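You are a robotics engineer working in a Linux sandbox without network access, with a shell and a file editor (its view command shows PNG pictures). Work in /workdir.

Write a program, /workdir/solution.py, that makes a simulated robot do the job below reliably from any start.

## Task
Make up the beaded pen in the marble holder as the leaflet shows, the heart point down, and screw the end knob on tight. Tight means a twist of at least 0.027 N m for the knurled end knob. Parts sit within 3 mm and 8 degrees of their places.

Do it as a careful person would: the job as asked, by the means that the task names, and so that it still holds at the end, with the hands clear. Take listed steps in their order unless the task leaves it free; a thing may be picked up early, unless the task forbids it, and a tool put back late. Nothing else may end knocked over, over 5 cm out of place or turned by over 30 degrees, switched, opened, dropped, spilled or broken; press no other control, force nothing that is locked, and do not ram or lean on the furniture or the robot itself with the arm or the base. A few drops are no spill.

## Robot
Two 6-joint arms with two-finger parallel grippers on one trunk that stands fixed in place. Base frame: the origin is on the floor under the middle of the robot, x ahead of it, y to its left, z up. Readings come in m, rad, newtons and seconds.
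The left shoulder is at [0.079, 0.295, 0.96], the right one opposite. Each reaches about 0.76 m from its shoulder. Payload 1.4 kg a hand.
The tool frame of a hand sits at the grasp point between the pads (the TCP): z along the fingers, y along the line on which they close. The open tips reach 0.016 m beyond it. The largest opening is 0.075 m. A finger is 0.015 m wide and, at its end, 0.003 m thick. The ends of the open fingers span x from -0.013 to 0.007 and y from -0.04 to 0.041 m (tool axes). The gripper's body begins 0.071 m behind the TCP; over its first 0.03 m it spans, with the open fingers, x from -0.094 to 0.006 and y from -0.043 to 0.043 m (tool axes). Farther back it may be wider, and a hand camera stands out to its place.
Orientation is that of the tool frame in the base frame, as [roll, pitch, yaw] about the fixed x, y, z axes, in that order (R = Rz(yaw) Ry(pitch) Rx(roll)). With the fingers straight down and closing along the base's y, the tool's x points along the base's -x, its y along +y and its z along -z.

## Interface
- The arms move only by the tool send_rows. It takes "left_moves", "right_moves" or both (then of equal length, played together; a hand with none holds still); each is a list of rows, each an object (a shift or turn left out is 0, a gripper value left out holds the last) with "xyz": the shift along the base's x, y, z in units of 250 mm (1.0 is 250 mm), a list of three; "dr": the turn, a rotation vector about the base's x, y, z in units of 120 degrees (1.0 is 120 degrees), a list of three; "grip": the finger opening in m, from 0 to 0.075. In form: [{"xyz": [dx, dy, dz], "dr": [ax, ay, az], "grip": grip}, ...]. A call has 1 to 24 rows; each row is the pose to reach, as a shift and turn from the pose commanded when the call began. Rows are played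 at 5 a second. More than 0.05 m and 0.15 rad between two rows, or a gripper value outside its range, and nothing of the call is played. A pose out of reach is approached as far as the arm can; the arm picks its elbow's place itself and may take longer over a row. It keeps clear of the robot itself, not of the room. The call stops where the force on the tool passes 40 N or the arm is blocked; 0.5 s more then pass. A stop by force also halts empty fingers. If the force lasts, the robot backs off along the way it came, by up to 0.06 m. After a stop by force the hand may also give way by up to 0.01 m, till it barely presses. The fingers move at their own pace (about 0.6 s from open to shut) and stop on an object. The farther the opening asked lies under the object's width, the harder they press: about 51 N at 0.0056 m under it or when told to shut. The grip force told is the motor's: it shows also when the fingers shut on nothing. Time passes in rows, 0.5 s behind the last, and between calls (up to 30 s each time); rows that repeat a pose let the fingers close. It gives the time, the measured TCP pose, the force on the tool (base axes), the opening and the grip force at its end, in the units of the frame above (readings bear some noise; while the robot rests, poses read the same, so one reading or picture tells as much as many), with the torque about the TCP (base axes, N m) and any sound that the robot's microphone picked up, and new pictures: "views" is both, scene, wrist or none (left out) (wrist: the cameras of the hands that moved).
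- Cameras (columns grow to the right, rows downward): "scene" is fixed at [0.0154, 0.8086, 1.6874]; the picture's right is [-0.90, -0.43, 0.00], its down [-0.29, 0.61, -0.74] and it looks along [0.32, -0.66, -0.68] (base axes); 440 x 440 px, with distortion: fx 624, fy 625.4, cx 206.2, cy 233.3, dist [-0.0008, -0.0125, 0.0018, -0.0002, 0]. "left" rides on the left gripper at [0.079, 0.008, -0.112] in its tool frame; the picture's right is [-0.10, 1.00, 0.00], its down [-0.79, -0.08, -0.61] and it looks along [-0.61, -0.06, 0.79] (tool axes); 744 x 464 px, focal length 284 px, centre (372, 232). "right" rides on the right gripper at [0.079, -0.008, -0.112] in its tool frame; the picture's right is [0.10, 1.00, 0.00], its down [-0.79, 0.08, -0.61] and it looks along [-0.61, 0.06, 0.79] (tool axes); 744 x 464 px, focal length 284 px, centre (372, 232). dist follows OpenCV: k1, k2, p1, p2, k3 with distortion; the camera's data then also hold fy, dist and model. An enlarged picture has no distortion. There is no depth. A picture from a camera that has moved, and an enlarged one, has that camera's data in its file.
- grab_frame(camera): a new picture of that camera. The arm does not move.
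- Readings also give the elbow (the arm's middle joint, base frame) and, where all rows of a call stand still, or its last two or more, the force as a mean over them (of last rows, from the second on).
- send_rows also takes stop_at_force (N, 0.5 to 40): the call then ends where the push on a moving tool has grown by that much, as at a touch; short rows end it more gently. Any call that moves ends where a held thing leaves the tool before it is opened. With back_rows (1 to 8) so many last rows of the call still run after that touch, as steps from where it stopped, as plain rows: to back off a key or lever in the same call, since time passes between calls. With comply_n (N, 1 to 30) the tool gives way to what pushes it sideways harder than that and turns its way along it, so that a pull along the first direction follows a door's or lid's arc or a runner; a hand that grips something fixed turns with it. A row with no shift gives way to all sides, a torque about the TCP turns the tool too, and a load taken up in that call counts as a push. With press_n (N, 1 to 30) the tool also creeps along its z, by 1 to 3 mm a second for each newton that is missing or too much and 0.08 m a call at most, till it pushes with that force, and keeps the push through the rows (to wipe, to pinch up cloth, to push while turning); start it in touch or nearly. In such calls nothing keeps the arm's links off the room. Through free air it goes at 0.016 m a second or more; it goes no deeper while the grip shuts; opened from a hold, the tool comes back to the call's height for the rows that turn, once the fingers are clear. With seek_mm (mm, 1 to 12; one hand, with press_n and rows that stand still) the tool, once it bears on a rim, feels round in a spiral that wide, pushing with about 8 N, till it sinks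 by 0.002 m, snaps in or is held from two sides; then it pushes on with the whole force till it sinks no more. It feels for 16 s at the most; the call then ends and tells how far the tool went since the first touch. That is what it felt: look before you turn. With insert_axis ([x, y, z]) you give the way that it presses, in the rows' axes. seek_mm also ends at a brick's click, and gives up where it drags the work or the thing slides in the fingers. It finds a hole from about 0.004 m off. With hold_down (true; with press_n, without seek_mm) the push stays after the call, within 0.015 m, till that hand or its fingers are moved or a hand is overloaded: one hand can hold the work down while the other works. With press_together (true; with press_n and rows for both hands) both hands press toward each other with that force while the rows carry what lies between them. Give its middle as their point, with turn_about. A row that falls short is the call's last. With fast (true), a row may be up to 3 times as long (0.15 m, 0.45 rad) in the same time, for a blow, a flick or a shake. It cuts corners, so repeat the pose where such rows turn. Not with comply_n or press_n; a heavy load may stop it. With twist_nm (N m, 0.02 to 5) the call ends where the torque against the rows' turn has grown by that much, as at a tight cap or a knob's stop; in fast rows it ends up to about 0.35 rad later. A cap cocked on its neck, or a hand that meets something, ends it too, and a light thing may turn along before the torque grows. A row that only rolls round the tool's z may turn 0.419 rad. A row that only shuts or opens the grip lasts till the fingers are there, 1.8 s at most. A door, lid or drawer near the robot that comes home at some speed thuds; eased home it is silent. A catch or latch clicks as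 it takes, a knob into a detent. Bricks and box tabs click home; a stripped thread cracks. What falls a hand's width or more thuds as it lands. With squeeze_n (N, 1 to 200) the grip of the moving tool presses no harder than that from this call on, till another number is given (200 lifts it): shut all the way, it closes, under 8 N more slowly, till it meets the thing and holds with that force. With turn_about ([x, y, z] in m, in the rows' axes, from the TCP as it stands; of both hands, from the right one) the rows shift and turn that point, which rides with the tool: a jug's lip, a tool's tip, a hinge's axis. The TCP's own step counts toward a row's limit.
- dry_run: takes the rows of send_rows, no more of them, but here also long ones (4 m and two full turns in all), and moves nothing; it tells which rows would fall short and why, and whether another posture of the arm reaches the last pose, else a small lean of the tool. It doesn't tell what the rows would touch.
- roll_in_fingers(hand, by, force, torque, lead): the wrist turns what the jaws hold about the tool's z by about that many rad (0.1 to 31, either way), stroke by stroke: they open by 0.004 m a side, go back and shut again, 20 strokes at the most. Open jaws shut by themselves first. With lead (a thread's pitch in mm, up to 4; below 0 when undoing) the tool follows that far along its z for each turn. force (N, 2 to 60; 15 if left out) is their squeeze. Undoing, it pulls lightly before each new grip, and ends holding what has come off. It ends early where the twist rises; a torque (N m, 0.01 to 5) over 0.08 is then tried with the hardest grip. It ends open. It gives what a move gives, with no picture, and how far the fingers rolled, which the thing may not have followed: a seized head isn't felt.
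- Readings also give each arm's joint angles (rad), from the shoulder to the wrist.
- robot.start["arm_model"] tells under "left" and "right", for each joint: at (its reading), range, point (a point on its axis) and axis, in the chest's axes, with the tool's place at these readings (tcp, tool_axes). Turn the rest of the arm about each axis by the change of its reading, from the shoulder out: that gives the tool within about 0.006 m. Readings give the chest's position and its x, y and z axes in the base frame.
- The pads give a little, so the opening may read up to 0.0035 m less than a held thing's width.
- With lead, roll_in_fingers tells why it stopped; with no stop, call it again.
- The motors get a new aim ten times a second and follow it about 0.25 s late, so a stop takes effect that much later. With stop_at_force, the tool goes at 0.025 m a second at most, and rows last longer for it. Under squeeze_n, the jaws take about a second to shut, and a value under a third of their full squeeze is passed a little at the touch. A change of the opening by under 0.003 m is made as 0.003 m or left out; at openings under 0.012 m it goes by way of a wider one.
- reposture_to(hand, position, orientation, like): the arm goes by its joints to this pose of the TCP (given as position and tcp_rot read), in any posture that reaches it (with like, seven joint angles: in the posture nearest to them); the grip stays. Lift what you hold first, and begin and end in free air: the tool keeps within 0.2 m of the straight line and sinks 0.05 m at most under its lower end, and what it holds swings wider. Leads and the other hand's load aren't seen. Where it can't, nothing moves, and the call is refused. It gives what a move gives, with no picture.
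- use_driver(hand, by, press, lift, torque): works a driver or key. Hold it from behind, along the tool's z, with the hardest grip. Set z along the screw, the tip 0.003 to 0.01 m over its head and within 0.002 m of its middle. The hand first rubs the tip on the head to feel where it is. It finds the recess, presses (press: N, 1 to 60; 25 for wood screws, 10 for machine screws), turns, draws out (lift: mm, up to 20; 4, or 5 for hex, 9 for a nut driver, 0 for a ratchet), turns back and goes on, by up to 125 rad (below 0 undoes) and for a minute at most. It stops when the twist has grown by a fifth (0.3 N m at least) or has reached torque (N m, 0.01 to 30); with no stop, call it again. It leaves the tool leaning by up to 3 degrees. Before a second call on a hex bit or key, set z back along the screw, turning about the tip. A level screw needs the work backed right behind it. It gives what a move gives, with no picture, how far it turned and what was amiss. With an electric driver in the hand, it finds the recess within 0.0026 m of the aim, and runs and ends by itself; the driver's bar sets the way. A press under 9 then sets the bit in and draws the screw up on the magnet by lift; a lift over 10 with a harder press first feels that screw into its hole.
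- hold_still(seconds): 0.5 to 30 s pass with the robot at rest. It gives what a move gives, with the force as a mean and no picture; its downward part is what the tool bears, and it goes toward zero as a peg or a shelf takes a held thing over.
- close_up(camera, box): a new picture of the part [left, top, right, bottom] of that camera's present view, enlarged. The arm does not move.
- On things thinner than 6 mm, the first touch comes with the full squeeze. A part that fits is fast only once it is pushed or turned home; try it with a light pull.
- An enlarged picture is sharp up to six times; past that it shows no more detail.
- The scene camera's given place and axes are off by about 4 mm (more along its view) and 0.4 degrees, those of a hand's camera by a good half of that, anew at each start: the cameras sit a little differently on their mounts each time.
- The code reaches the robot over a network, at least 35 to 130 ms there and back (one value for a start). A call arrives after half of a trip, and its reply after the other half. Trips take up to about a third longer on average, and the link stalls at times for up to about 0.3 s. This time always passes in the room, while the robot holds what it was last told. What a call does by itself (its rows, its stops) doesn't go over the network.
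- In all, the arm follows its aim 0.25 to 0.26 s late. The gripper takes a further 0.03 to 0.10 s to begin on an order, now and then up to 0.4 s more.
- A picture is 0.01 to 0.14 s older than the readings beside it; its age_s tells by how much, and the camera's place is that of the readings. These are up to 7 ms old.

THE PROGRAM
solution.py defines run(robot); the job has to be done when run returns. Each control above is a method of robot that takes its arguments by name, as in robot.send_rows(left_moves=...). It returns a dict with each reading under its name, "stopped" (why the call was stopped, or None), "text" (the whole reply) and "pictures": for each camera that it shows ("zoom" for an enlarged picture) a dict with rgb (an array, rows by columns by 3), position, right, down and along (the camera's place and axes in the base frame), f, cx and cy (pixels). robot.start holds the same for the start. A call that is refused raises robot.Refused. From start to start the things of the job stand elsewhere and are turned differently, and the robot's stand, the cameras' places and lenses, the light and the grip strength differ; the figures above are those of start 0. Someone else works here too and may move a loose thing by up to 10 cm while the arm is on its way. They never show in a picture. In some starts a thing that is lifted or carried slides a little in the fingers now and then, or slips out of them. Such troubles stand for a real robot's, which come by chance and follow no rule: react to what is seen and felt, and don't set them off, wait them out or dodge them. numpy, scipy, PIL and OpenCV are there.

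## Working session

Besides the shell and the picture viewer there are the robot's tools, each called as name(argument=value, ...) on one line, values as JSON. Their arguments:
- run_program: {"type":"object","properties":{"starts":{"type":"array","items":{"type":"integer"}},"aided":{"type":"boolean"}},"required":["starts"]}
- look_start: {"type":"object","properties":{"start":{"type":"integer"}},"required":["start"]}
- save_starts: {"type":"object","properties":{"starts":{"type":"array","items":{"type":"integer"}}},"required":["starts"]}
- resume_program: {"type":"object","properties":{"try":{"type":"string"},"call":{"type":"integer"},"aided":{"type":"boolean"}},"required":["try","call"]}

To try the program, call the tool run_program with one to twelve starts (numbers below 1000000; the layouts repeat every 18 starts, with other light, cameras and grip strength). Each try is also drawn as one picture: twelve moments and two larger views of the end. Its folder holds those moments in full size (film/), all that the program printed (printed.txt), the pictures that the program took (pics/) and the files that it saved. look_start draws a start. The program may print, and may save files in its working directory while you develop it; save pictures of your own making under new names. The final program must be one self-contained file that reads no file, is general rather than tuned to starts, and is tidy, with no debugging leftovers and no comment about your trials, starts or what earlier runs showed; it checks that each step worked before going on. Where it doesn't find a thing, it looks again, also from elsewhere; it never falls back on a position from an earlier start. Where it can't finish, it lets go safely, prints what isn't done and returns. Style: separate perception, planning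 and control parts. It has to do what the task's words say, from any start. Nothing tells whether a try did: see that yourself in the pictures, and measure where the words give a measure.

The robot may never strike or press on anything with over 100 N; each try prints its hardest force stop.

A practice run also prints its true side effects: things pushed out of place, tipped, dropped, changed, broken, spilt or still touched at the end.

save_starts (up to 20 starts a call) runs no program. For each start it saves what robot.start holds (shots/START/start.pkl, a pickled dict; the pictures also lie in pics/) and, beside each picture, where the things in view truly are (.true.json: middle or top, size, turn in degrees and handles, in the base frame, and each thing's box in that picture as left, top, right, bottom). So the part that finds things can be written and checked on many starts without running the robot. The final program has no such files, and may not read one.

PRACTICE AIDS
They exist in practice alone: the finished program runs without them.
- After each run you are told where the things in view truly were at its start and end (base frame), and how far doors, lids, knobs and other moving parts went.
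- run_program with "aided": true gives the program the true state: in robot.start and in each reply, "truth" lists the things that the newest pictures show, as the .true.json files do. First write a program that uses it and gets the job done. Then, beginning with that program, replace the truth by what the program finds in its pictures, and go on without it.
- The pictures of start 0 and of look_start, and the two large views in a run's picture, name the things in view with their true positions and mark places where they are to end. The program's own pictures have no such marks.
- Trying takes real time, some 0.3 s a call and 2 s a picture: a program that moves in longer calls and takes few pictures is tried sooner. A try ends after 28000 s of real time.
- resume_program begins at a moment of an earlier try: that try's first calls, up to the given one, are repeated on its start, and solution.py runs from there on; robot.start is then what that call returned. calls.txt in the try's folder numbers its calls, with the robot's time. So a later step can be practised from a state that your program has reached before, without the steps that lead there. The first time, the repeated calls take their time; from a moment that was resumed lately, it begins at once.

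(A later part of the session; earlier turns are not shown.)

View /workdir/runs/002_start1/pics/000_scene.png

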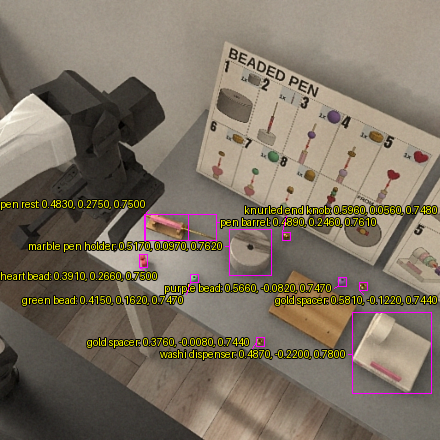

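```bash
cd /workdir; cat > tab.py <<'E'
import json,pickle,numpy as np
from PIL import Image
for s in range(18):
    T={}
    L=[]
    for c in ['scene','left','right']:
        for t in json.load(open(f'shots/{s}/pics/000_{c}.true.json'))['things']:
            k=(t['name'],tuple(t['centre']))
            if k not in T: T[k]=t
    st=pickle.load(open(f'shots/{s}/start.pkl','rb'))
    print('---',s,'scene',st['pictures']['scene']['position'],st['pictures']['scene']['f'],'L',st['left_position'],'R',st['right_position'], st['chest position'])
    for k,t in sorted(T.items()):
        if 'roll' in k[0]: continue
        print('   %-20s'%t['name'],t['centre'],t['size'],t['yaw'],t['tilt'],t['foot_top_z'])
ims=[Image.fromarray(pickle.load(open(f'shots/{s}/start.pkl','rb'))['pictures']['scene']['rgb']) for s in range(18)]
for j in range(2):
    M=Image.new('RGB',(440*3,440*3))
    for i in range(9): M.paste(ims[j*9+i],((i%3)*440,(i//3)*440))
    M.save(f'scenes{j}.png')
E
python3 tab.py
```

```text
--- 0 scene [0.0154 0.8086 1.6874] 624.0 L [0.327, 0.221, 0.973] R [0.2863, -0.4301, 0.9701] [-0.0, -0.0002, 0.9599]
   bead board           [0.479, -0.089, 0.748] [0.136, 0.1, 0.017] -89.0 0 [0.74, 0.757]
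   gold spacer          [0.397, -0.054, 0.744] [0.014, 0.014, 0.008] -7.0 0 [0.74, 0.748]
   gold spacer          [0.579, 0.079, 0.744] [0.014, 0.014, 0.008] -62.0 0 [0.74, 0.748]
   green bead           [0.388, -0.091, 0.747] [0.016, 0.016, 0.014] -125.0 0 [0.74, 0.754]
   heart bead           [0.437, 0.041, 0.75] [0.026, 0.011, 0.02] -147.0 0 [0.74, 0.76]
   knurled end knob     [0.427, 0.181, 0.748] [0.014, 0.014, 0.016] -3.0 0 [0.74, 0.756]
   marble pen holder    [0.407, 0.258, 0.762] [0.08, 0.08, 0.044] -4.0 0 [0.74, 0.784]
   pen barrel           [0.511, 0.178, 0.761] [0.01, 0.012, 0.158] 104.0 90 [0.756, 0.766]
   pen rest             [0.504, 0.207, 0.75] [0.08, 0.036, 0.02] -76.0 0 [0.74, 0.76]
   purple bead          [0.482, -0.14, 0.757] [0.016, 0.016, 0.014] 15.0 0 [0.75, 0.764]
   washi dispenser      [0.488, -0.27, 0.78] [0.11, 0.105, 0.08] -90.0 0 [0.74, 0.82]
--- 1 scene [ 0.0572 -0.0912  1.7341] 553.5 L [0.2991, 0.2556, 1.0261] R [0.2928, -0.4141, 0.9707] [-0.0001, 0.0, 0.9601]
   gold spacer          [0.376, -0.008, 0.744] [0.014, 0.014, 0.008] 122.0 0 [0.74, 0.748]
   gold spacer          [0.581, -0.122, 0.744] [0.014, 0.014, 0.008] -163.0 0 [0.74, 0.748]
   green bead           [0.415, 0.162, 0.747] [0.016, 0.016, 0.014] 51.0 0 [0.74, 0.754]
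   heart bead           [0.391, 0.266, 0.75] [0.026, 0.011, 0.02] -131.0 0 [0.74, 0.76]
   knurled end knob     [0.596, 0.056, 0.748] [0.014, 0.014, 0.016] 157.0 0 [0.74, 0.756]
   marble pen holder    [0.517, 0.097, 0.762] [0.08, 0.08, 0.044] 15.0 0 [0.74, 0.784]
   pen barrel           [0.489, 0.246, 0.761] [0.01, 0.012, 0.158] 102.0 90 [0.756, 0.766]
   pen rest             [0.483, 0.275, 0.75] [0.08, 0.036, 0.02] -78.0 0 [0.74, 0.76]
   purple bead          [0.566, -0.082, 0.747] [0.016, 0.016, 0.014] -27.0 0 [0.74, 0.754]
   spindle rest         [0.5, -0.675, 0.745] [0.07, 0.044, 0.011] -90.0 0 [0.74, 0.751]
   washi dispenser      [0.487, -0.22, 0.78] [0.11, 0.105, 0.08] -90.0 0 [0.74, 0.82]
   wooden spindle       [0.499, -0.669, 0.76] [0.024, 0.024, 0.076] 0.0 90 [0.747, 0.773]
--- 2 scene [ 0.1402 -0.4955  1.3799] 563.6 L [0.3665, 0.2136, 0.9735] R [0.2608, -0.0761, 1.0016] [0.0001, 0.0001, 0.96]
   bead board           [0.535, -0.11, 0.748] [0.136, 0.1, 0.017] -90.0 0 [0.74, 0.757]
   gold spacer          [0.529, -0.005, 0.744] [0.014, 0.014, 0.008] 156.0 0 [0.74, 0.748]
   gold spacer          [0.65, 0.193, 0.744] [0.014, 0.014, 0.008] -88.0 0 [0.74, 0.748]
   green bead           [0.521, 0.045, 0.747] [0.016, 0.016, 0.014] -62.0 0 [0.74, 0.754]
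   heart bead           [0.437, 0.06, 0.75] [0.026, 0.011, 0.02] 12.0 0 [0.74, 0.76]
   knurled end knob     [0.488, 0.111, 0.748] [0.014, 0.014, 0.016] 98.0 0 [0.74, 0.756]
   leaflet              [0.754, 0.04, 0.883] [0.42, 0.145, 0.287] -90.0 0 [0.74, 1.027]
   marble pen holder    [0.602, 0.073, 0.762] [0.08, 0.08, 0.044] 9.0 0 [0.74, 0.784]
   pen barrel           [0.571, 0.233, 0.761] [0.01, 0.012, 0.158] 120.0 90 [0.756, 0.766]
   pen rest             [0.556, 0.258, 0.75] [0.08, 0.036, 0.02] -60.0 0 [0.74, 0.76]
   purple bead          [0.443, -0.11, 0.747] [0.016, 0.016, 0.014] -104.0 0 [0.74, 0.754]
   washi dispenser      [0.537, -0.27, 0.78] [0.11, 0.105, 0.08] -90.0 0 [0.74, 0.82]
--- 3 scene [0.1515 0.2207 1.7288] 609.1 L [0.2525, 0.4751, 0.9715] R [0.3074, -0.13, 1.0073] [0.0001, 0.0, 0.9601]
   bead board           [0.485, -0.06, 0.748] [0.136, 0.1, 0.017] -90.0 0 [0.74, 0.757]
   gold spacer          [0.398, 0.009, 0.744] [0.014, 0.014, 0.008] 2.0 0 [0.74, 0.748]
   gold spacer          [0.469, 0.174, 0.744] [0.014, 0.014, 0.008] -113.0 0 [0.74, 0.748]
   green bead           [0.365, 0.039, 0.747] [0.016, 0.016, 0.014] -165.0 0 [0.74, 0.754]
   heart bead           [0.574, 0.023, 0.75] [0.026, 0.011, 0.02] 65.0 0 [0.74, 0.76]
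   knurled end knob     [0.497, 0.216, 0.748] [0.014, 0.014, 0.016] 128.0 0 [0.74, 0.756]
   marble pen holder    [0.486, 0.095, 0.762] [0.08, 0.08, 0.044] 9.0 0 [0.74, 0.784]
   pen barrel           [0.421, 0.284, 0.761] [0.01, 0.012, 0.158] 95.0 90 [0.756, 0.766]
   pen rest             [0.419, 0.313, 0.75] [0.08, 0.036, 0.02] -85.0 0 [0.74, 0.76]
   purple bead          [0.57, -0.102, 0.747] [0.016, 0.016, 0.014] 118.0 0 [0.74, 0.754]
   washi dispenser      [0.487, -0.22, 0.78] [0.11, 0.105, 0.08] -90.0 0 [0.74, 0.82]
--- 4 scene [0.0061 0.656  1.1181] 624.0 L [0.3038, 0.1362, 0.9732] R [0.3082, -0.1236, 0.9738] [0.0, 0.0001, 0.9599]
   bead board           [0.483, -0.137, 0.748] [0.136, 0.1, 0.017] -90.0 0 [0.74, 0.757]
   gold spacer          [0.457, -0.122, 0.754] [0.014, 0.014, 0.008] 150.0 0 [0.75, 0.758]
   gold spacer          [0.566, -0.204, 0.744] [0.014, 0.014, 0.008] 33.0 0 [0.74, 0.748]
   green bead           [0.504, 0.004, 0.747] [0.016, 0.016, 0.014] -23.0 0 [0.74, 0.754]
   heart bead           [0.386, -0.187, 0.75] [0.026, 0.011, 0.02] 38.0 0 [0.74, 0.76]
   knurled end knob     [0.551, 0.003, 0.748] [0.014, 0.014, 0.016] -42.0 0 [0.74, 0.756]
   leaflet              [0.685, 0.027, 0.883] [0.42, 0.145, 0.287] -91.0 0 [0.74, 1.027]
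   marble pen holder    [0.41, 0.158, 0.762] [0.08, 0.08, 0.044] -180.0 0 [0.74, 0.784]
   pen barrel           [0.56, 0.12, 0.761] [0.01, 0.012, 0.158] 82.0 90 [0.756, 0.766]
   pen rest             [0.564, 0.149, 0.75] [0.08, 0.036, 0.02] -98.0 0 [0.74, 0.76]
   purple bead          [0.461, -0.018, 0.747] [0.016, 0.016, 0.014] -145.0 0 [0.74, 0.754]
   washi dispenser      [0.487, -0.32, 0.78] [0.11, 0.105, 0.08] -90.0 0 [0.74, 0.82]
--- 5 scene [0.0063 0.6369 1.3177] 624.0 L [0.3372, 0.1988, 0.9726] R [0.2634, -0.0735, 0.9733] [-0.0001, 0.0001, 0.9601]
   bead board           [0.535, -0.01, 0.748] [0.136, 0.1, 0.017] -90.0 0 [0.74, 0.757]
   gold spacer          [0.438, 0.06, 0.744] [0.014, 0.014, 0.008] 157.0 0 [0.74, 0.748]
   gold spacer          [0.458, 0.245, 0.744] [0.014, 0.014, 0.008] 17.0 0 [0.74, 0.748]
   green bead           [0.636, 0.032, 0.747] [0.016, 0.016, 0.014] -23.0 0 [0.74, 0.754]
   heart bead           [0.61, 0.271, 0.75] [0.026, 0.011, 0.02] 80.0 0 [0.74, 0.76]
   knurled end knob     [0.459, 0.135, 0.748] [0.014, 0.014, 0.016] 33.0 0 [0.74, 0.756]
   leaflet              [0.754, 0.14, 0.883] [0.42, 0.145, 0.287] -90.0 0 [0.74, 1.027]
   marble pen holder    [0.56, 0.133, 0.762] [0.08, 0.08, 0.044] -148.0 0 [0.74, 0.784]
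   pen barrel           [0.542, 0.291, 0.761] [0.01, 0.012, 0.158] 109.0 90 [0.756, 0.766]
   pen rest             [0.532, 0.319, 0.75] [0.08, 0.036, 0.02] -71.0 0 [0.74, 0.76]
   purple bead          [0.454, 0.002, 0.747] [0.016, 0.016, 0.014] -22.0 0 [0.74, 0.754]
   washi dispenser      [0.538, -0.17, 0.78] [0.11, 0.105, 0.08] -90.0 0 [0.74, 0.82]
--- 6 scene [ 0.2743 -0.5775  1.2163] 484.9 L [0.3194, 0.2782, 0.9727] R [0.2632, -0.0716, 0.974] [-0.0, 0.0002, 0.96]
   bead board           [0.451, -0.077, 0.748] [0.136, 0.1, 0.017] -94.0 0 [0.74, 0.757]
   gold spacer          [0.453, -0.016, 0.754] [0.014, 0.014, 0.008] -155.0 0 [0.75, 0.758]
   gold spacer          [0.544, -0.021, 0.744] [0.014, 0.014, 0.008] 28.0 0 [0.74, 0.748]
   green bead           [0.386, 0.084, 0.747] [0.016, 0.016, 0.014] 104.0 0 [0.74, 0.754]
   heart bead           [0.419, 0.327, 0.75] [0.026, 0.011, 0.02] -40.0 0 [0.74, 0.76]
   knurled end knob     [0.414, 0.038, 0.748] [0.014, 0.014, 0.016] -47.0 0 [0.74, 0.756]
   leaflet              [0.674, 0.141, 0.883] [0.42, 0.145, 0.287] -82.0 0 [0.74, 1.027]
   marble pen holder    [0.503, 0.098, 0.762] [0.08, 0.08, 0.044] 177.0 0 [0.74, 0.784]
   pen barrel           [0.503, 0.236, 0.761] [0.01, 0.012, 0.158] 70.0 90 [0.756, 0.766]
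   pen rest             [0.513, 0.264, 0.75] [0.08, 0.036, 0.02] -110.0 0 [0.74, 0.76]
   purple bead          [0.439, -0.073, 0.757] [0.016, 0.016, 0.014] 126.0 0 [0.75, 0.764]
   washi dispenser      [0.488, -0.22, 0.78] [0.11, 0.105, 0.08] -90.0 0 [0.74, 0.82]
--- 7 scene [ 0.0549 -0.6562  1.0867] 544.6 L [0.2849, 0.4283, 0.9695] R [0.2786, -0.1797, 1.0303] [0.0002, -0.0001, 0.9598]
   bead board           [0.457, -0.169, 0.748] [0.136, 0.1, 0.017] -80.0 0 [0.74, 0.757]
   gold spacer          [0.424, 0.044, 0.744] [0.014, 0.014, 0.008] 38.0 0 [0.74, 0.748]
   gold spacer          [0.48, 0.062, 0.744] [0.014, 0.014, 0.008] 120.0 0 [0.74, 0.748]
   green bead           [0.568, -0.18, 0.747] [0.016, 0.016, 0.014] 85.0 0 [0.74, 0.754]
   heart bead           [0.366, -0.129, 0.75] [0.026, 0.011, 0.02] 56.0 0 [0.74, 0.76]
   knurled end knob     [0.515, -0.156, 0.747] [0.014, 0.014, 0.016] -78.0 90 [0.739, 0.755]
   marble pen holder    [0.546, -0.025, 0.762] [0.08, 0.08, 0.044] -69.0 0 [0.74, 0.784]
   pen barrel           [0.537, 0.163, 0.761] [0.01, 0.012, 0.158] 125.0 90 [0.756, 0.766]
   pen rest             [0.521, 0.187, 0.75] [0.08, 0.036, 0.02] -55.0 0 [0.74, 0.76]
   purple bead          [0.425, -0.029, 0.747] [0.016, 0.016, 0.014] 131.0 0 [0.74, 0.754]
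   washi dispenser      [0.487, -0.32, 0.78] [0.11, 0.105, 0.08] -90.0 0 [0.74, 0.82]
--- 8 scene [ 0.0734 -0.5368  1.0744] 620.5 L [0.3151, 0.2398, 1.0109] R [0.2678, -0.0554, 0.9729] [-0.0001, 0.0, 0.96]
   bead board           [0.499, 0.035, 0.748] [0.136, 0.1, 0.017] -101.0 0 [0.74, 0.757]
   gold spacer          [0.405, -0.01, 0.744] [0.014, 0.014, 0.008] 88.0 0 [0.74, 0.748]
   gold spacer          [0.507, 0.082, 0.754] [0.014, 0.014, 0.008] -28.0 0 [0.75, 0.758]
   green bead           [0.407, 0.065, 0.747] [0.016, 0.016, 0.014] 42.0 0 [0.74, 0.754]
   heart bead           [0.398, 0.244, 0.75] [0.026, 0.011, 0.02] -94.0 0 [0.74, 0.76]
   knurled end knob     [0.402, 0.137, 0.748] [0.014, 0.014, 0.016] -38.0 0 [0.74, 0.756]
   leaflet              [0.681, 0.213, 0.883] [0.42, 0.145, 0.287] -88.0 0 [0.74, 1.027]
   marble pen holder    [0.521, 0.175, 0.762] [0.08, 0.08, 0.044] 93.0 0 [0.74, 0.784]
   pen barrel           [0.519, 0.352, 0.761] [0.01, 0.012, 0.158] 94.0 90 [0.756, 0.766]
   pen rest             [0.517, 0.381, 0.75] [0.08, 0.036, 0.02] -86.0 0 [0.74, 0.76]
   purple bead          [0.397, -0.06, 0.747] [0.016, 0.016, 0.014] 52.0 0 [0.74, 0.754]
   washi dispenser      [0.487, -0.12, 0.78] [0.11, 0.105, 0.08] -90.0 0 [0.74, 0.82]
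--- 9 scene [ 0.4928 -0.6197  1.3692] 583.2 L [0.3094, 0.1286, 0.9731] R [0.3166, -0.1082, 0.9734] [0.0001, 0.0001, 0.9599]
   bead board           [0.598, -0.053, 0.748] [0.136, 0.1, 0.017] -45.0 0 [0.74, 0.757]
   gold spacer          [0.378, 0.031, 0.744] [0.014, 0.014, 0.008] -130.0 0 [0.74, 0.748]
   gold spacer          [0.389, 0.19, 0.744] [0.014, 0.014, 0.008] -96.0 0 [0.74, 0.748]
   green bead           [0.446, -0.004, 0.747] [0.016, 0.016, 0.014] 1.0 0 [0.74, 0.754]
   heart bead           [0.492, -0.085, 0.75] [0.026, 0.011, 0.02] 64.0 0 [0.74, 0.76]
   knurled end knob     [0.657, -0.009, 0.748] [0.014, 0.014, 0.016] 171.0 0 [0.74, 0.756]
   leaflet              [0.625, 0.23, 0.883] [0.42, 0.145, 0.287] -45.0 0 [0.74, 1.027]
   marble pen holder    [0.509, 0.066, 0.762] [0.08, 0.08, 0.044] 141.0 0 [0.74, 0.784]
   pen barrel           [0.339, 0.14, 0.761] [0.01, 0.012, 0.158] 133.0 90 [0.756, 0.766]
   pen rest             [0.32, 0.161, 0.75] [0.08, 0.036, 0.02] -47.0 0 [0.74, 0.76]
   purple bead          [0.573, 0.068, 0.747] [0.016, 0.016, 0.014] -142.0 97 [0.736, 0.759]
--- 10 scene [ 0.1601 -0.5571  1.4561] 624.0 L [0.2851, 0.1769, 1.0249] R [0.2651, -0.063, 0.9736] [-0.0002, 0.0, 0.9601]
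   bead board           [0.435, -0.11, 0.748] [0.136, 0.1, 0.017] -90.0 0 [0.74, 0.757]
   gold spacer          [0.338, -0.189, 0.744] [0.014, 0.014, 0.008] 173.0 0 [0.74, 0.748]
   gold spacer          [0.518, 0.125, 0.744] [0.014, 0.014, 0.008] 61.0 0 [0.74, 0.748]
   green bead           [0.429, 0.098, 0.747] [0.016, 0.016, 0.014] 115.0 0 [0.74, 0.754]
   heart bead           [0.529, -0.02, 0.75] [0.026, 0.011, 0.02] -63.0 0 [0.74, 0.76]
   knurled end knob     [0.517, -0.214, 0.748] [0.014, 0.014, 0.016] 79.0 0 [0.74, 0.756]
   leaflet              [0.654, 0.04, 0.883] [0.42, 0.145, 0.287] -90.0 0 [0.74, 1.027]
   marble pen holder    [0.32, 0.159, 0.762] [0.08, 0.08, 0.044] -162.0 0 [0.74, 0.784]
   pen barrel           [0.43, 0.23, 0.761] [0.01, 0.012, 0.158] 113.0 90 [0.756, 0.766]
   pen rest             [0.419, 0.257, 0.75] [0.08, 0.036, 0.02] -67.0 0 [0.74, 0.76]
   purple bead          [0.551, -0.088, 0.747] [0.016, 0.016, 0.014] -9.0 0 [0.74, 0.754]
   washi dispenser      [0.438, -0.27, 0.78] [0.11, 0.105, 0.08] -90.0 0 [0.74, 0.82]
--- 11 scene [0.0571 0.5599 1.3423] 624.0 L [0.3114, 0.1184, 0.974] R [0.3002, -0.1474, 0.9732] [-0.0001, 0.0001, 0.9599]
   bead board           [0.485, -0.16, 0.748] [0.136, 0.1, 0.017] -90.0 0 [0.74, 0.757]
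   gold spacer          [0.439, 0.144, 0.744] [0.014, 0.014, 0.008] 14.0 0 [0.74, 0.748]
   gold spacer          [0.51, -0.185, 0.754] [0.014, 0.014, 0.008] -74.0 0 [0.75, 0.758]
   green bead           [0.402, 0.122, 0.747] [0.016, 0.016, 0.014] -85.0 0 [0.74, 0.754]
   heart bead           [0.413, 0.035, 0.75] [0.026, 0.011, 0.02] -108.0 0 [0.74, 0.76]
   knurled end knob     [0.401, -0.142, 0.748] [0.014, 0.014, 0.016] -70.0 0 [0.74, 0.756]
   leaflet              [0.702, 0.001, 0.883] [0.42, 0.145, 0.287] -91.0 0 [0.74, 1.027]
   marble pen holder    [0.543, -0.018, 0.762] [0.08, 0.08, 0.044] 121.0 0 [0.74, 0.784]
   pen barrel           [0.509, 0.14, 0.761] [0.01, 0.012, 0.158] 61.0 90 [0.756, 0.766]
   pen rest             [0.523, 0.166, 0.75] [0.08, 0.036, 0.02] -119.0 0 [0.74, 0.76]
   purple bead          [0.46, -0.103, 0.757] [0.016, 0.016, 0.014] -21.0 0 [0.75, 0.764]
   washi dispenser      [0.487, -0.32, 0.78] [0.11, 0.105, 0.08] -90.0 0 [0.74, 0.82]
--- 12 scene [ 0.2848 -0.4263  1.4922] 554.3 L [0.3276, 0.2205, 0.9729] R [0.269, -0.0399, 0.974] [-0.0001, 0.0, 0.9601]
   bead board           [0.535, -0.11, 0.748] [0.136, 0.1, 0.017] -90.0 0 [0.74, 0.757]
   gold spacer          [0.452, -0.057, 0.744] [0.014, 0.014, 0.008] -113.0 0 [0.74, 0.748]
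   gold spacer          [0.58, 0.054, 0.744] [0.014, 0.014, 0.008] -99.0 0 [0.74, 0.748]
   green bead           [0.494, 0.037, 0.747] [0.016, 0.016, 0.014] 72.0 0 [0.74, 0.754]
   heart bead           [0.541, 0.029, 0.75] [0.026, 0.011, 0.02] 155.0 0 [0.74, 0.76]
   knurled end knob     [0.535, 0.103, 0.748] [0.014, 0.014, 0.016] 32.0 0 [0.74, 0.756]
   marble pen holder    [0.448, 0.194, 0.762] [0.08, 0.08, 0.044] 103.0 0 [0.74, 0.784]
   pen barrel           [0.565, 0.227, 0.761] [0.01, 0.012, 0.158] 118.0 90 [0.756, 0.766]
   pen rest             [0.552, 0.252, 0.75] [0.08, 0.036, 0.02] -62.0 0 [0.74, 0.76]
   purple bead          [0.631, 0.074, 0.747] [0.016, 0.016, 0.014] 87.0 0 [0.74, 0.754]
   washi dispenser      [0.537, -0.27, 0.78] [0.11, 0.105, 0.08] -90.0 0 [0.74, 0.82]
--- 13 scene [ 0.196  -0.5303  1.4456] 624.0 L [0.3034, 0.1372, 0.973] R [0.2578, -0.0923, 1.0235] [0.0001, -0.0003, 0.9601]
   bead board           [0.435, -0.16, 0.748] [0.136, 0.1, 0.017] -90.0 0 [0.74, 0.757]
   gold spacer          [0.421, 0.18, 0.744] [0.014, 0.014, 0.008] 112.0 0 [0.74, 0.748]
   gold spacer          [0.478, 0.001, 0.744] [0.014, 0.014, 0.008] 142.0 0 [0.74, 0.748]
   green bead           [0.37, -0.064, 0.747] [0.016, 0.016, 0.014] 51.0 0 [0.74, 0.754]
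   heart bead           [0.467, -0.049, 0.75] [0.026, 0.011, 0.02] -77.0 0 [0.74, 0.76]
   knurled end knob     [0.35, 0.031, 0.748] [0.014, 0.014, 0.016] -6.0 0 [0.74, 0.756]
   leaflet              [0.654, -0.01, 0.883] [0.42, 0.145, 0.287] -90.0 0 [0.74, 1.027]
   marble pen holder    [0.512, 0.149, 0.762] [0.08, 0.08, 0.044] -93.0 0 [0.74, 0.784]
   pen barrel           [0.374, 0.141, 0.761] [0.01, 0.012, 0.158] 89.0 90 [0.756, 0.766]
   pen rest             [0.375, 0.17, 0.75] [0.08, 0.036, 0.02] -91.0 0 [0.74, 0.76]
   purple bead          [0.483, 0.047, 0.747] [0.016, 0.016, 0.014] -9.0 0 [0.74, 0.754]
   washi dispenser      [0.437, -0.32, 0.78] [0.11, 0.105, 0.08] -90.0 0 [0.74, 0.82]
--- 14 scene [0.166  0.7688 1.3812] 494.9 L [0.3311, 0.2652, 1.024] R [0.273, -0.0257, 0.9737] [0.0001, -0.0, 0.9598]
   bead board           [0.496, 0.03, 0.748] [0.136, 0.1, 0.017] -103.0 0 [0.74, 0.757]
   gold spacer          [0.445, 0.318, 0.744] [0.014, 0.014, 0.008] 98.0 0 [0.74, 0.748]
   gold spacer          [0.539, 0.173, 0.744] [0.014, 0.014, 0.008] -80.0 0 [0.74, 0.748]
   green bead           [0.499, 0.206, 0.747] [0.016, 0.016, 0.014] -156.0 0 [0.74, 0.754]
   heart bead           [0.538, 0.218, 0.75] [0.026, 0.011, 0.02] -3.0 0 [0.74, 0.76]
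   knurled end knob     [0.383, -0.074, 0.748] [0.014, 0.014, 0.016] 58.0 0 [0.74, 0.756]
   leaflet              [0.668, 0.223, 0.883] [0.42, 0.145, 0.287] -96.0 0 [0.74, 1.027]
   marble pen holder    [0.418, 0.195, 0.762] [0.08, 0.08, 0.044] 114.0 0 [0.74, 0.784]
   pen barrel           [0.512, 0.34, 0.761] [0.01, 0.012, 0.158] 88.0 90 [0.756, 0.766]
   pen rest             [0.514, 0.369, 0.75] [0.08, 0.036, 0.02] -92.0 0 [0.74, 0.76]
   purple bead          [0.556, -0.022, 0.747] [0.016, 0.016, 0.014] -31.0 68 [0.735, 0.76]
   washi dispenser      [0.487, -0.12, 0.78] [0.11, 0.105, 0.08] -90.0 0 [0.74, 0.82]
--- 15 scene [ 0.1087 -0.7299  1.1746] 584.6 L [0.3388, 0.2032, 0.973] R [0.2657, -0.0684, 0.9731] [-0.0001, 0.0, 0.9601]
   bead board           [0.485, -0.11, 0.748] [0.136, 0.1, 0.017] -90.0 0 [0.74, 0.757]
   gold spacer          [0.414, 0.02, 0.744] [0.014, 0.014, 0.008] -153.0 0 [0.74, 0.748]
   gold spacer          [0.542, 0.094, 0.744] [0.014, 0.014, 0.008] -59.0 0 [0.74, 0.748]
   green bead           [0.389, -0.239, 0.747] [0.016, 0.016, 0.014] 32.0 0 [0.74, 0.754]
   heart bead           [0.505, 0.089, 0.75] [0.026, 0.011, 0.02] -43.0 0 [0.74, 0.76]
   knurled end knob     [0.372, -0.136, 0.748] [0.014, 0.014, 0.016] 126.0 0 [0.74, 0.756]
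   leaflet              [0.704, 0.04, 0.883] [0.42, 0.145, 0.287] -90.0 0 [0.74, 1.027]
   marble pen holder    [0.567, 0.21, 0.762] [0.08, 0.08, 0.044] -169.0 0 [0.74, 0.784]
   pen barrel           [0.444, 0.171, 0.761] [0.01, 0.012, 0.158] 84.0 90 [0.756, 0.766]
   pen rest             [0.447, 0.2, 0.75] [0.08, 0.036, 0.02] -96.0 0 [0.74, 0.76]
   purple bead          [0.512, 0.04, 0.747] [0.016, 0.016, 0.014] 115.0 0 [0.74, 0.754]
   washi dispenser      [0.487, -0.27, 0.78] [0.11, 0.105, 0.08] -90.0 0 [0.74, 0.82]
--- 16 scene [0.1717 0.0829 1.6632] 584.1 L [0.3426, 0.1979, 0.9727] R [0.2964, -0.1537, 0.9734] [-0.0001, 0.0001, 0.9602]
   bead board           [0.485, -0.06, 0.748] [0.136, 0.1, 0.017] -90.0 0 [0.74, 0.757]
   gold spacer          [0.404, 0.147, 0.744] [0.014, 0.014, 0.008] -67.0 0 [0.74, 0.748]
   gold spacer          [0.563, 0.163, 0.744] [0.014, 0.014, 0.008] 150.0 0 [0.74, 0.748]
   green bead           [0.401, -0.095, 0.747] [0.016, 0.016, 0.014] 157.0 0 [0.74, 0.754]
   heart bead           [0.571, -0.091, 0.75] [0.026, 0.011, 0.02] 40.0 0 [0.74, 0.76]
   knurled end knob     [0.593, 0.028, 0.748] [0.014, 0.014, 0.016] 98.0 0 [0.74, 0.756]
   leaflet              [0.698, 0.102, 0.883] [0.42, 0.145, 0.287] -89.0 0 [0.74, 1.027]
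   marble pen holder    [0.544, 0.094, 0.762] [0.08, 0.08, 0.044] 91.0 0 [0.74, 0.784]
   pen barrel           [0.441, 0.283, 0.761] [0.01, 0.012, 0.158] 117.0 90 [0.756, 0.766]
   pen rest             [0.428, 0.309, 0.75] [0.08, 0.036, 0.02] -63.0 0 [0.74, 0.76]
   purple bead          [0.468, 0.049, 0.747] [0.016, 0.016, 0.014] -52.0 0 [0.74, 0.754]
   washi dispenser      [0.487, -0.22, 0.78] [0.11, 0.105, 0.08] -90.0 0 [0.74, 0.82]
--- 17 scene [ 0.1812 -0.6831  1.0773] 564.8 L [0.3156, 0.2372, 1.013] R [0.2712, -0.0297, 0.9734] [0.0, -0.0001, 0.9598]
   bead board           [0.385, -0.11, 0.748] [0.136, 0.1, 0.017] -90.0 0 [0.74, 0.757]
   gold spacer          [0.383, -0.009, 0.744] [0.014, 0.014, 0.008] 177.0 0 [0.74, 0.748]
   gold spacer          [0.474, 0.043, 0.744] [0.014, 0.014, 0.008] 79.0 0 [0.74, 0.748]
   green bead           [0.369, 0.036, 0.747] [0.016, 0.016, 0.014] -107.0 0 [0.74, 0.754]
   heart bead           [0.296, 0.1, 0.75] [0.026, 0.011, 0.02] 163.0 0 [0.74, 0.76]
   knurled end knob     [0.312, -0.04, 0.748] [0.014, 0.014, 0.016] -97.0 0 [0.74, 0.756]
   leaflet              [0.604, 0.04, 0.883] [0.42, 0.145, 0.287] -90.0 0 [0.74, 1.027]
   marble pen holder    [0.303, 0.189, 0.762] [0.08, 0.08, 0.044] -5.0 0 [0.74, 0.784]
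   pen barrel           [0.394, 0.198, 0.761] [0.01, 0.012, 0.158] 79.0 90 [0.756, 0.766]
   pen rest             [0.4, 0.226, 0.75] [0.08, 0.036, 0.02] -101.0 0 [0.74, 0.76]
   purple bead          [0.471, 0.081, 0.747] [0.016, 0.016, 0.014] -162.0 0 [0.74, 0.754]
   washi dispenser      [0.387, -0.27, 0.78] [0.11, 0.105, 0.08] -90.0 0 [0.74, 0.82]
```

View /workdir/scenes0.png

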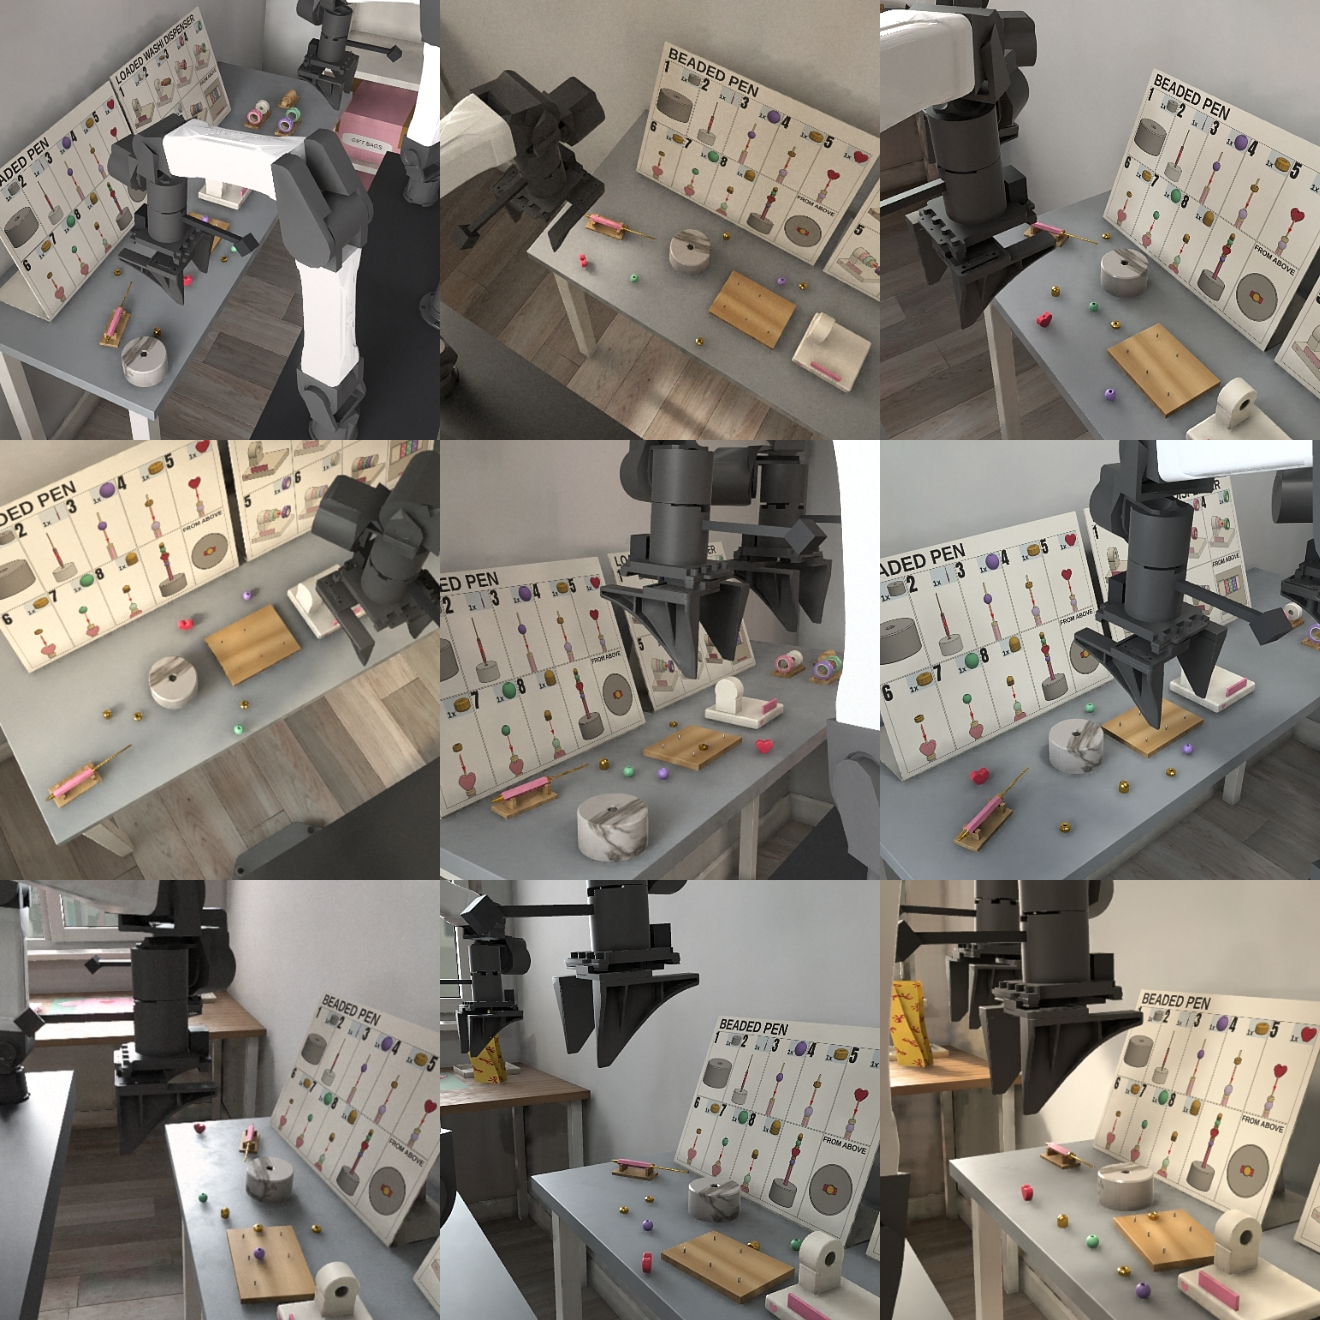

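View /workdir/scenes1.png

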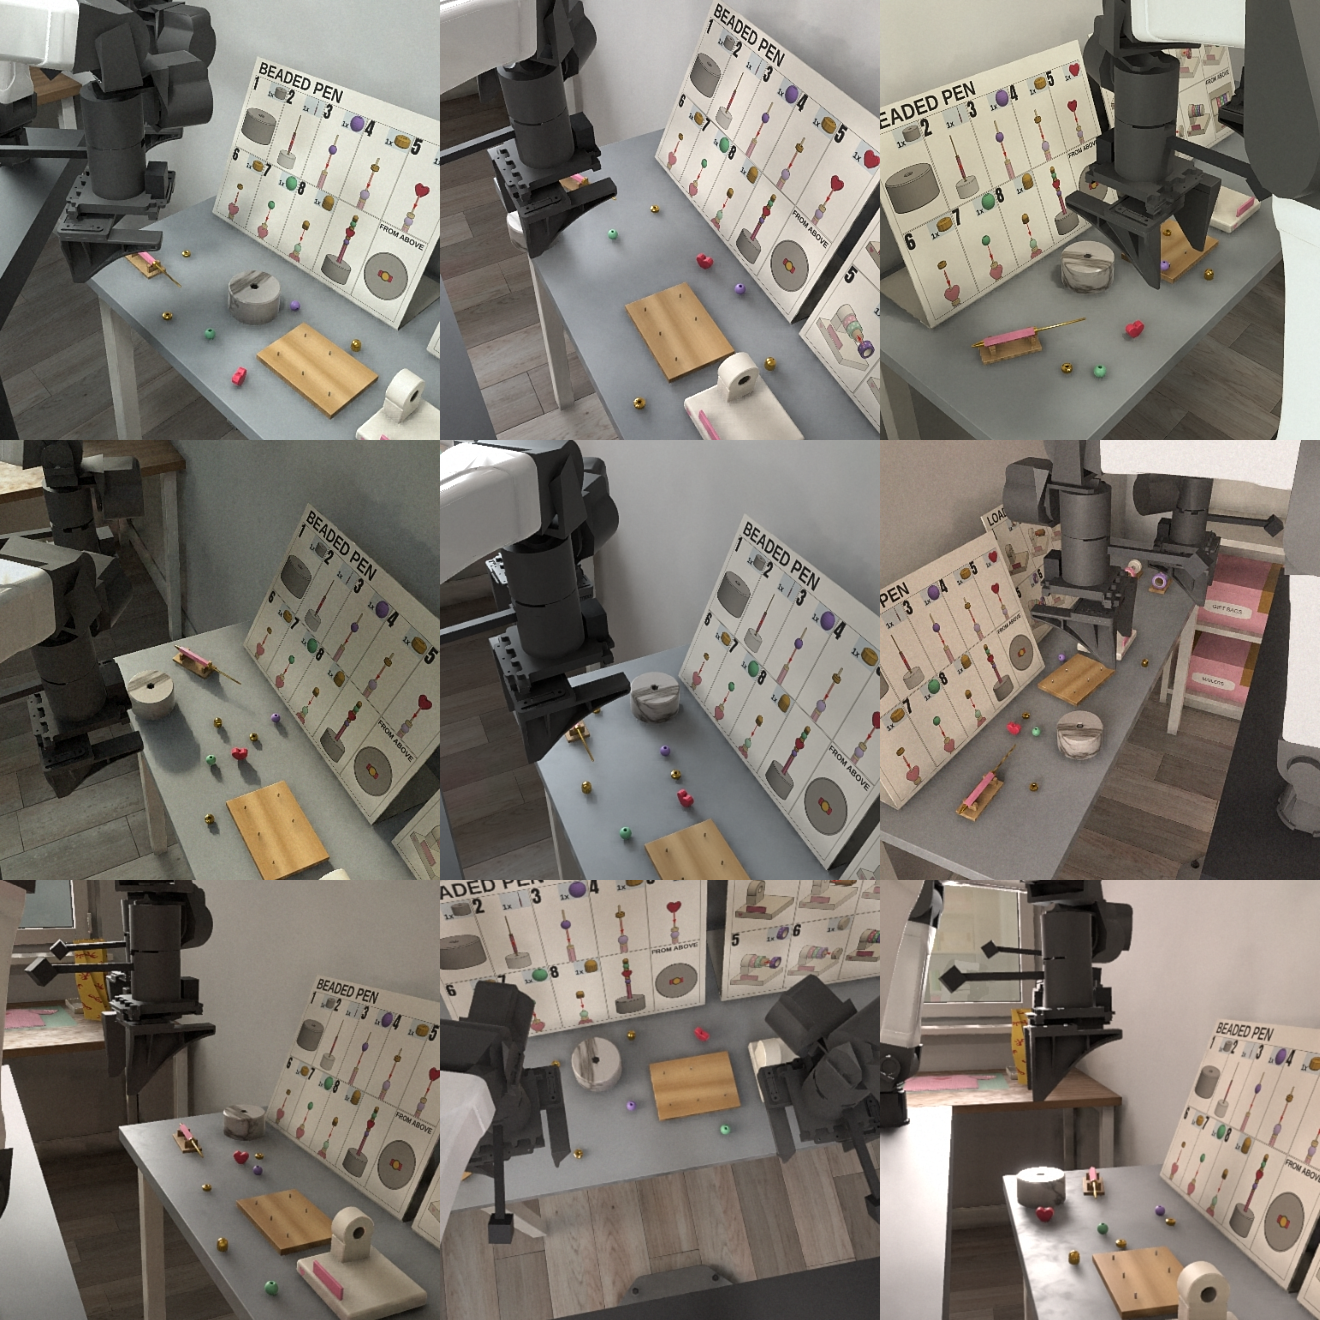

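```bash
cd /workdir; cat > solution.py <<'E'
import numpy as np
def run(robot):
    for b in [(215,30,440,255),(190,110,415,335)]:
        r=robot.close_up(camera='scene',box=list(b))
        print(r['text'])
        print({k:v for k,v in r['pictures']['zoom'].items() if k!='rgb'}, r['pictures']['zoom']['rgb'].shape)
    for t in robot.start['truth']:
        print(t)
    for b in [(300,220,400,320),(250,180,350,280),(130,190,230,290),(215,205,285,275)]:
        r=robot.close_up(camera='scene',box=list(b))
        print({k:v for k,v in r['pictures']['zoom'].items() if k!='rgb'}, r['pictures']['zoom']['rgb'].shape)
E
```

```text
(no output)
```

run_program(starts=[1], aided=true)

```text
start 1: the program ran to its end; ended at 1 s after 6 calls; force stops 0; side effects: none; picture: runs/003_start1/film.png
truly, at the start (base frame, m): marble pen holder middle [0.517, 0.097, 0.762], turned 15.0 degrees; pen barrel middle [0.489, 0.246, 0.761], turned 102.0 degrees; purple bead middle [0.566, -0.082, 0.747], turned -27.0 degrees; gold spacer middle [0.376, -0.008, 0.744], turned 122.0 degrees; heart bead middle [0.391, 0.266, 0.75], turned -131.0 degrees; gold spacer middle [0.581, -0.122, 0.744], turned -163.0 degrees; green bead middle [0.415, 0.162, 0.747], turned 51.0 degrees; knurled end knob middle [0.596, 0.056, 0.748], turned 157.0 degrees; green washi roll middle [0.454, -0.578, 0.767], turned 0.0 degrees; roll rest middle [0.455, -0.55, 0.745], turned -90.0 degrees; pen rest middle [0.483, 0.275, 0.75], turned -78.0 degrees; pink washi roll middle [0.544, -0.523, 0.767], turned 0.0 degrees; washi dispenser middle [0.487, -0.22, 0.78], turned -90.0 degrees; roll rest middle [0.545, -0.55, 0.745], turned -90.0 degrees; wooden spindle middle [0.499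, -0.669, 0.76], turned 0.0 degrees; spindle rest middle [0.5, -0.675, 0.745], turned -90.0 degrees
truly, at the end (base frame, m): marble pen holder middle [0.517, 0.097, 0.762], turned 15.0 degrees; pen barrel middle [0.489, 0.246, 0.761], turned 102.0 degrees; purple bead middle [0.566, -0.082, 0.747], turned -27.0 degrees; gold spacer middle [0.376, -0.008, 0.744], turned 122.0 degrees; heart bead middle [0.391, 0.266, 0.75], turned -131.0 degrees; gold spacer middle [0.581, -0.122, 0.744], turned -163.0 degrees; green bead middle [0.415, 0.162, 0.747], turned 51.0 degrees; knurled end knob middle [0.596, 0.056, 0.748], turned 157.0 degrees; green washi roll middle [0.454, -0.578, 0.767], turned 0.0 degrees; roll rest middle [0.455, -0.55, 0.745], turned -90.0 degrees; pen rest middle [0.483, 0.275, 0.75], turned -78.0 degrees; pink washi roll middle [0.544, -0.523, 0.767], turned 0.0 degrees; washi dispenser middle [0.487, -0.22, 0.78], turned -90.0 degrees; roll rest middle [0.545, -0.55, 0.745], turned -90.0 degrees; wooden spindle middle [0.499, -0.669, 0.76], turned 0.0 degrees; spindle rest middle [0.5, -0.675, 0.745], turned -90.0 degrees
4, 0.008], 'yaw': -163.0, 'tilt': 0, 'foot_top_z': [0.74, 0.748]}
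{'name': 'green bead', 'centre': [0.415, 0.162, 0.747], 'size': [0.016, 0.016, 0.014], 'yaw': 51.0, 'tilt': 0, 'foot_top_z': [0.74, 0.754]}
{'name': 'knurled end knob', 'centre': [0.596, 0.056, 0.748], 'size': [0.014, 0.014, 0.016], 'yaw': 157.0, 'tilt': 0, 'foot_top_z': [0.74, 0.756]}
{'name': 'green washi roll', 'centre': [0.454, -0.578, 0.767], 'size': [0.038, 0.038, 0.015], 'yaw': 0.0, 'tilt': 90, 'foot_top_z': [0.747, 0.787]}
{'name': 'roll rest', 'centre': [0.455, -0.55, 0.745], 'size': [0.095, 0.044, 0.011], 'yaw': -90.0, 'tilt': 0, 'foot_top_z': [0.74, 0.751]}
{'name': 'pen rest', 'centre': [0.483, 0.275, 0.75], 'size': [0.08, 0.036, 0.02], 'yaw': -78.0, 'tilt': 0, 'foot_top_z': [0.74, 0.76]}
{'name': 'pink washi roll', 'centre': [0.544, -0.523, 0.767], 'size': [0.038, 0.038, 0.015], 'yaw': 0.0, 'tilt': 90, 'foot_top_z': [0.747, 0.787]}
{'name': 'washi dispenser', 'centre': [0.487, -0.22, 0.78], 'size': [0.11, 0.105, 0.08], 'yaw': -90.0, 'tilt': 0, 'foot_top_z': [0.74, 0.82]}
{'name': 'roll rest', 'centre': [0.545, -0.55, 0.745], 'size': [0.095, 0.044, 0.011], 'yaw': -90.0, 'tilt': 0, 'foot_top_z': [0.74, 0.751]}
{'name': 'wooden spindle', 'centre': [0.499, -0.669, 0.76], 'size': [0.024, 0.024, 0.076], 'yaw': 0.0, 'tilt': 90, 'foot_top_z': [0.747, 0.773]}
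{'name': 'spindle rest', 'centre': [0.5, -0.675, 0.745], 'size': [0.07, 0.044, 0.011], 'yaw': -90.0, 'tilt': 0, 'foot_top_z': [0.74, 0.751]}
{'position': array([ 0.0572, -0.0912,  1.7341]), 'right': array([ 0.5422, -0.8402,  0.    ]), 'down': array([-0.7355, -0.4746, -0.4836]), 'along': array([ 0.4063,  0.2622, -0.8753]), 'f': 2432.0, 'cx': -412.3, 'cy': 59.5, 'age_s': 0.053} (440, 440, 3)
{'position': array([ 0.0572, -0.0912,  1.7341]), 'right': array([ 0.5422, -0.8402,  0.    ]), 'down': array([-0.7355, -0.4746, -0.4836]), 'along': array([ 0.4063,  0.2622, -0.8753]), 'f': 2434.0, 'cx': -192.8, 'cy': 234.8, 'age_s': 0.044} (440, 440, 3)
{'position': array([ 0.0572, -0.0912,  1.7341]), 'right': array([ 0.5422, -0.8402,  0.    ]), 'down': array([-0.7355, -0.4746, -0.4836]), 'along': array([ 0.4063,  0.2622, -0.8753]), 'f': 2434.0, 'cx': 335.2, 'cy': 190.6, 'age_s': 0.044} (440, 440, 3)
{'position': array([ 0.0572, -0.0912,  1.7341]), 'right': array([ 0.5422, -0.8402,  0.    ]), 'down': array([-0.7355, -0.4746, -0.4836]), 'along': array([ 0.4063,  0.2622, -0.8753]), 'f': 3478.5, 'cx': -55.5, 'cy': 178.0, 'age_s': 0.055} (440, 440, 3)
```

```bash
cd /workdir; ls -R runs/003_start1; head -c 1500 runs/003_start1/printed.txt; cat runs/003_start1/calls.txt; python3 -c "
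from PIL import Image
import glob
f=sorted(glob.glob('runs/003_start1/pics/*zoom*.png'))
print(f)
M=Image.new('RGB',(1760,880))
for i in range(2): M.paste(Image.open(f[i]).resize((880,880),Image.LANCZOS),(880*i,0))
M.save('a.png')
M=Image.new('RGB',(1320,1320))
for i in range(4): M.paste(Image.open(f[i+2]).resize((660,660),Image.LANCZOS),(660*(i%2),660*(i//2)))
M.save('b.png')
"
```

```text
runs/003_start1:
calls.txt
film
film.png
pics
printed.txt
solution.py

runs/003_start1/film:
00_0s.png
01_0s.png
02_0s.png
03_0s.png
04_0s.png
05_0s.png
06_1s.png
07_1s.png
08_1s.png
09_1s.png
10_1s.png
11_1s.png

runs/003_start1/pics:
000_left.json
000_left.png
000_right.json
000_right.png
000_scene.json
000_scene.png
001_zoom.json
001_zoom.png
002_zoom.json
002_zoom.png
003_zoom.json
003_zoom.png
004_zoom.json
004_zoom.png
005_zoom.json
005_zoom.png
006_zoom.json
006_zoom.png
1.95 times; it has an f, cx and cy of its own
{'position': array([ 0.0572, -0.0912,  1.7341]), 'right': array([ 0.5422, -0.8402,  0.    ]), 'down': array([-0.7355, -0.4746, -0.4836]), 'along': array([ 0.4063,  0.2622, -0.8753]), 'f': 1079.0, 'cx': -17.3, 'cy': 397.4, 'age_s': 0.032} (440, 440, 3)
1.95 times; it has an f, cx and cy of its own
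{'position': array([ 0.0572, -0.0912,  1.7341]), 'right': array([ 0.5422, -0.8402,  0.    ]), 'down': array([-0.7355, -0.4746, -0.4836]), 'along': array([ 0.4063,  0.2622, -0.8753]), 'f': 1080.6, 'cx': 31.5, 'cy': 241.4, 'age_s': 0.043} (440, 440, 3)
{'name': 'marble pen holder', 'centre': [0.517, 0.097, 0.762], 'size': [0.08, 0.08, 0.044], 'yaw': 15.0, 'tilt': 0, 'foot_top_z': [0.74, 0.784]}
{'name': 'pen barrel', 'centre': [0.489, 0.246, 0.761], 'size': [0.01, 0.012, 0.158], 'yaw': 102.0, 'tilt': 90, 'foot_top_z': [0.756, 0.766]}
{'name': 'purple bead', 'centre': [0.566, -0.082, 0.747], 'size': [0.016, 0.016, 0.014], 'yaw': -27.0, 'tilt': 0, 'foot_top_z': [0.74, 0.754]}
{'name': 'gold spacer', 'centre': [0.376, -0.008, 0.744], 'size': [0.014, 0.014, 0.008], 'yaw': 122.0, 'tilt': 0, 'foot_top_z': [0.74, 0.748]}
{'name': 'heart bead', 'centre': [0.391, 0.266, 0.75], 'size': [0.026, 0.011, 0.02], 'yaw': -131.0, 'tilt': 0, 'foot_top_z': [0.74, 0.76]}
{'name': 'gold spacer', 'centre': [0.581, -0.122, 0.744], 'size': [0.014, 0.014, 0.008], 'yaw': -163.0, 'tilt': 0, 'foot_top_z': [0.74, 0.748]}
{'name': 'green bead', 'centre': [0.415, 0.162, 01 0.1 s close_up
2 0.2 s close_up
3 0.4 s close_up
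4 0.5 s close_up
5 0.6 s close_up
6 0.7 s close_up
['runs/003_start1/pics/001_zoom.png', 'runs/003_start1/pics/002_zoom.png', 'runs/003_start1/pics/003_zoom.png', 'runs/003_start1/pics/004_zoom.png', 'runs/003_start1/pics/005_zoom.png', 'runs/003_start1/pics/006_zoom.png']
```

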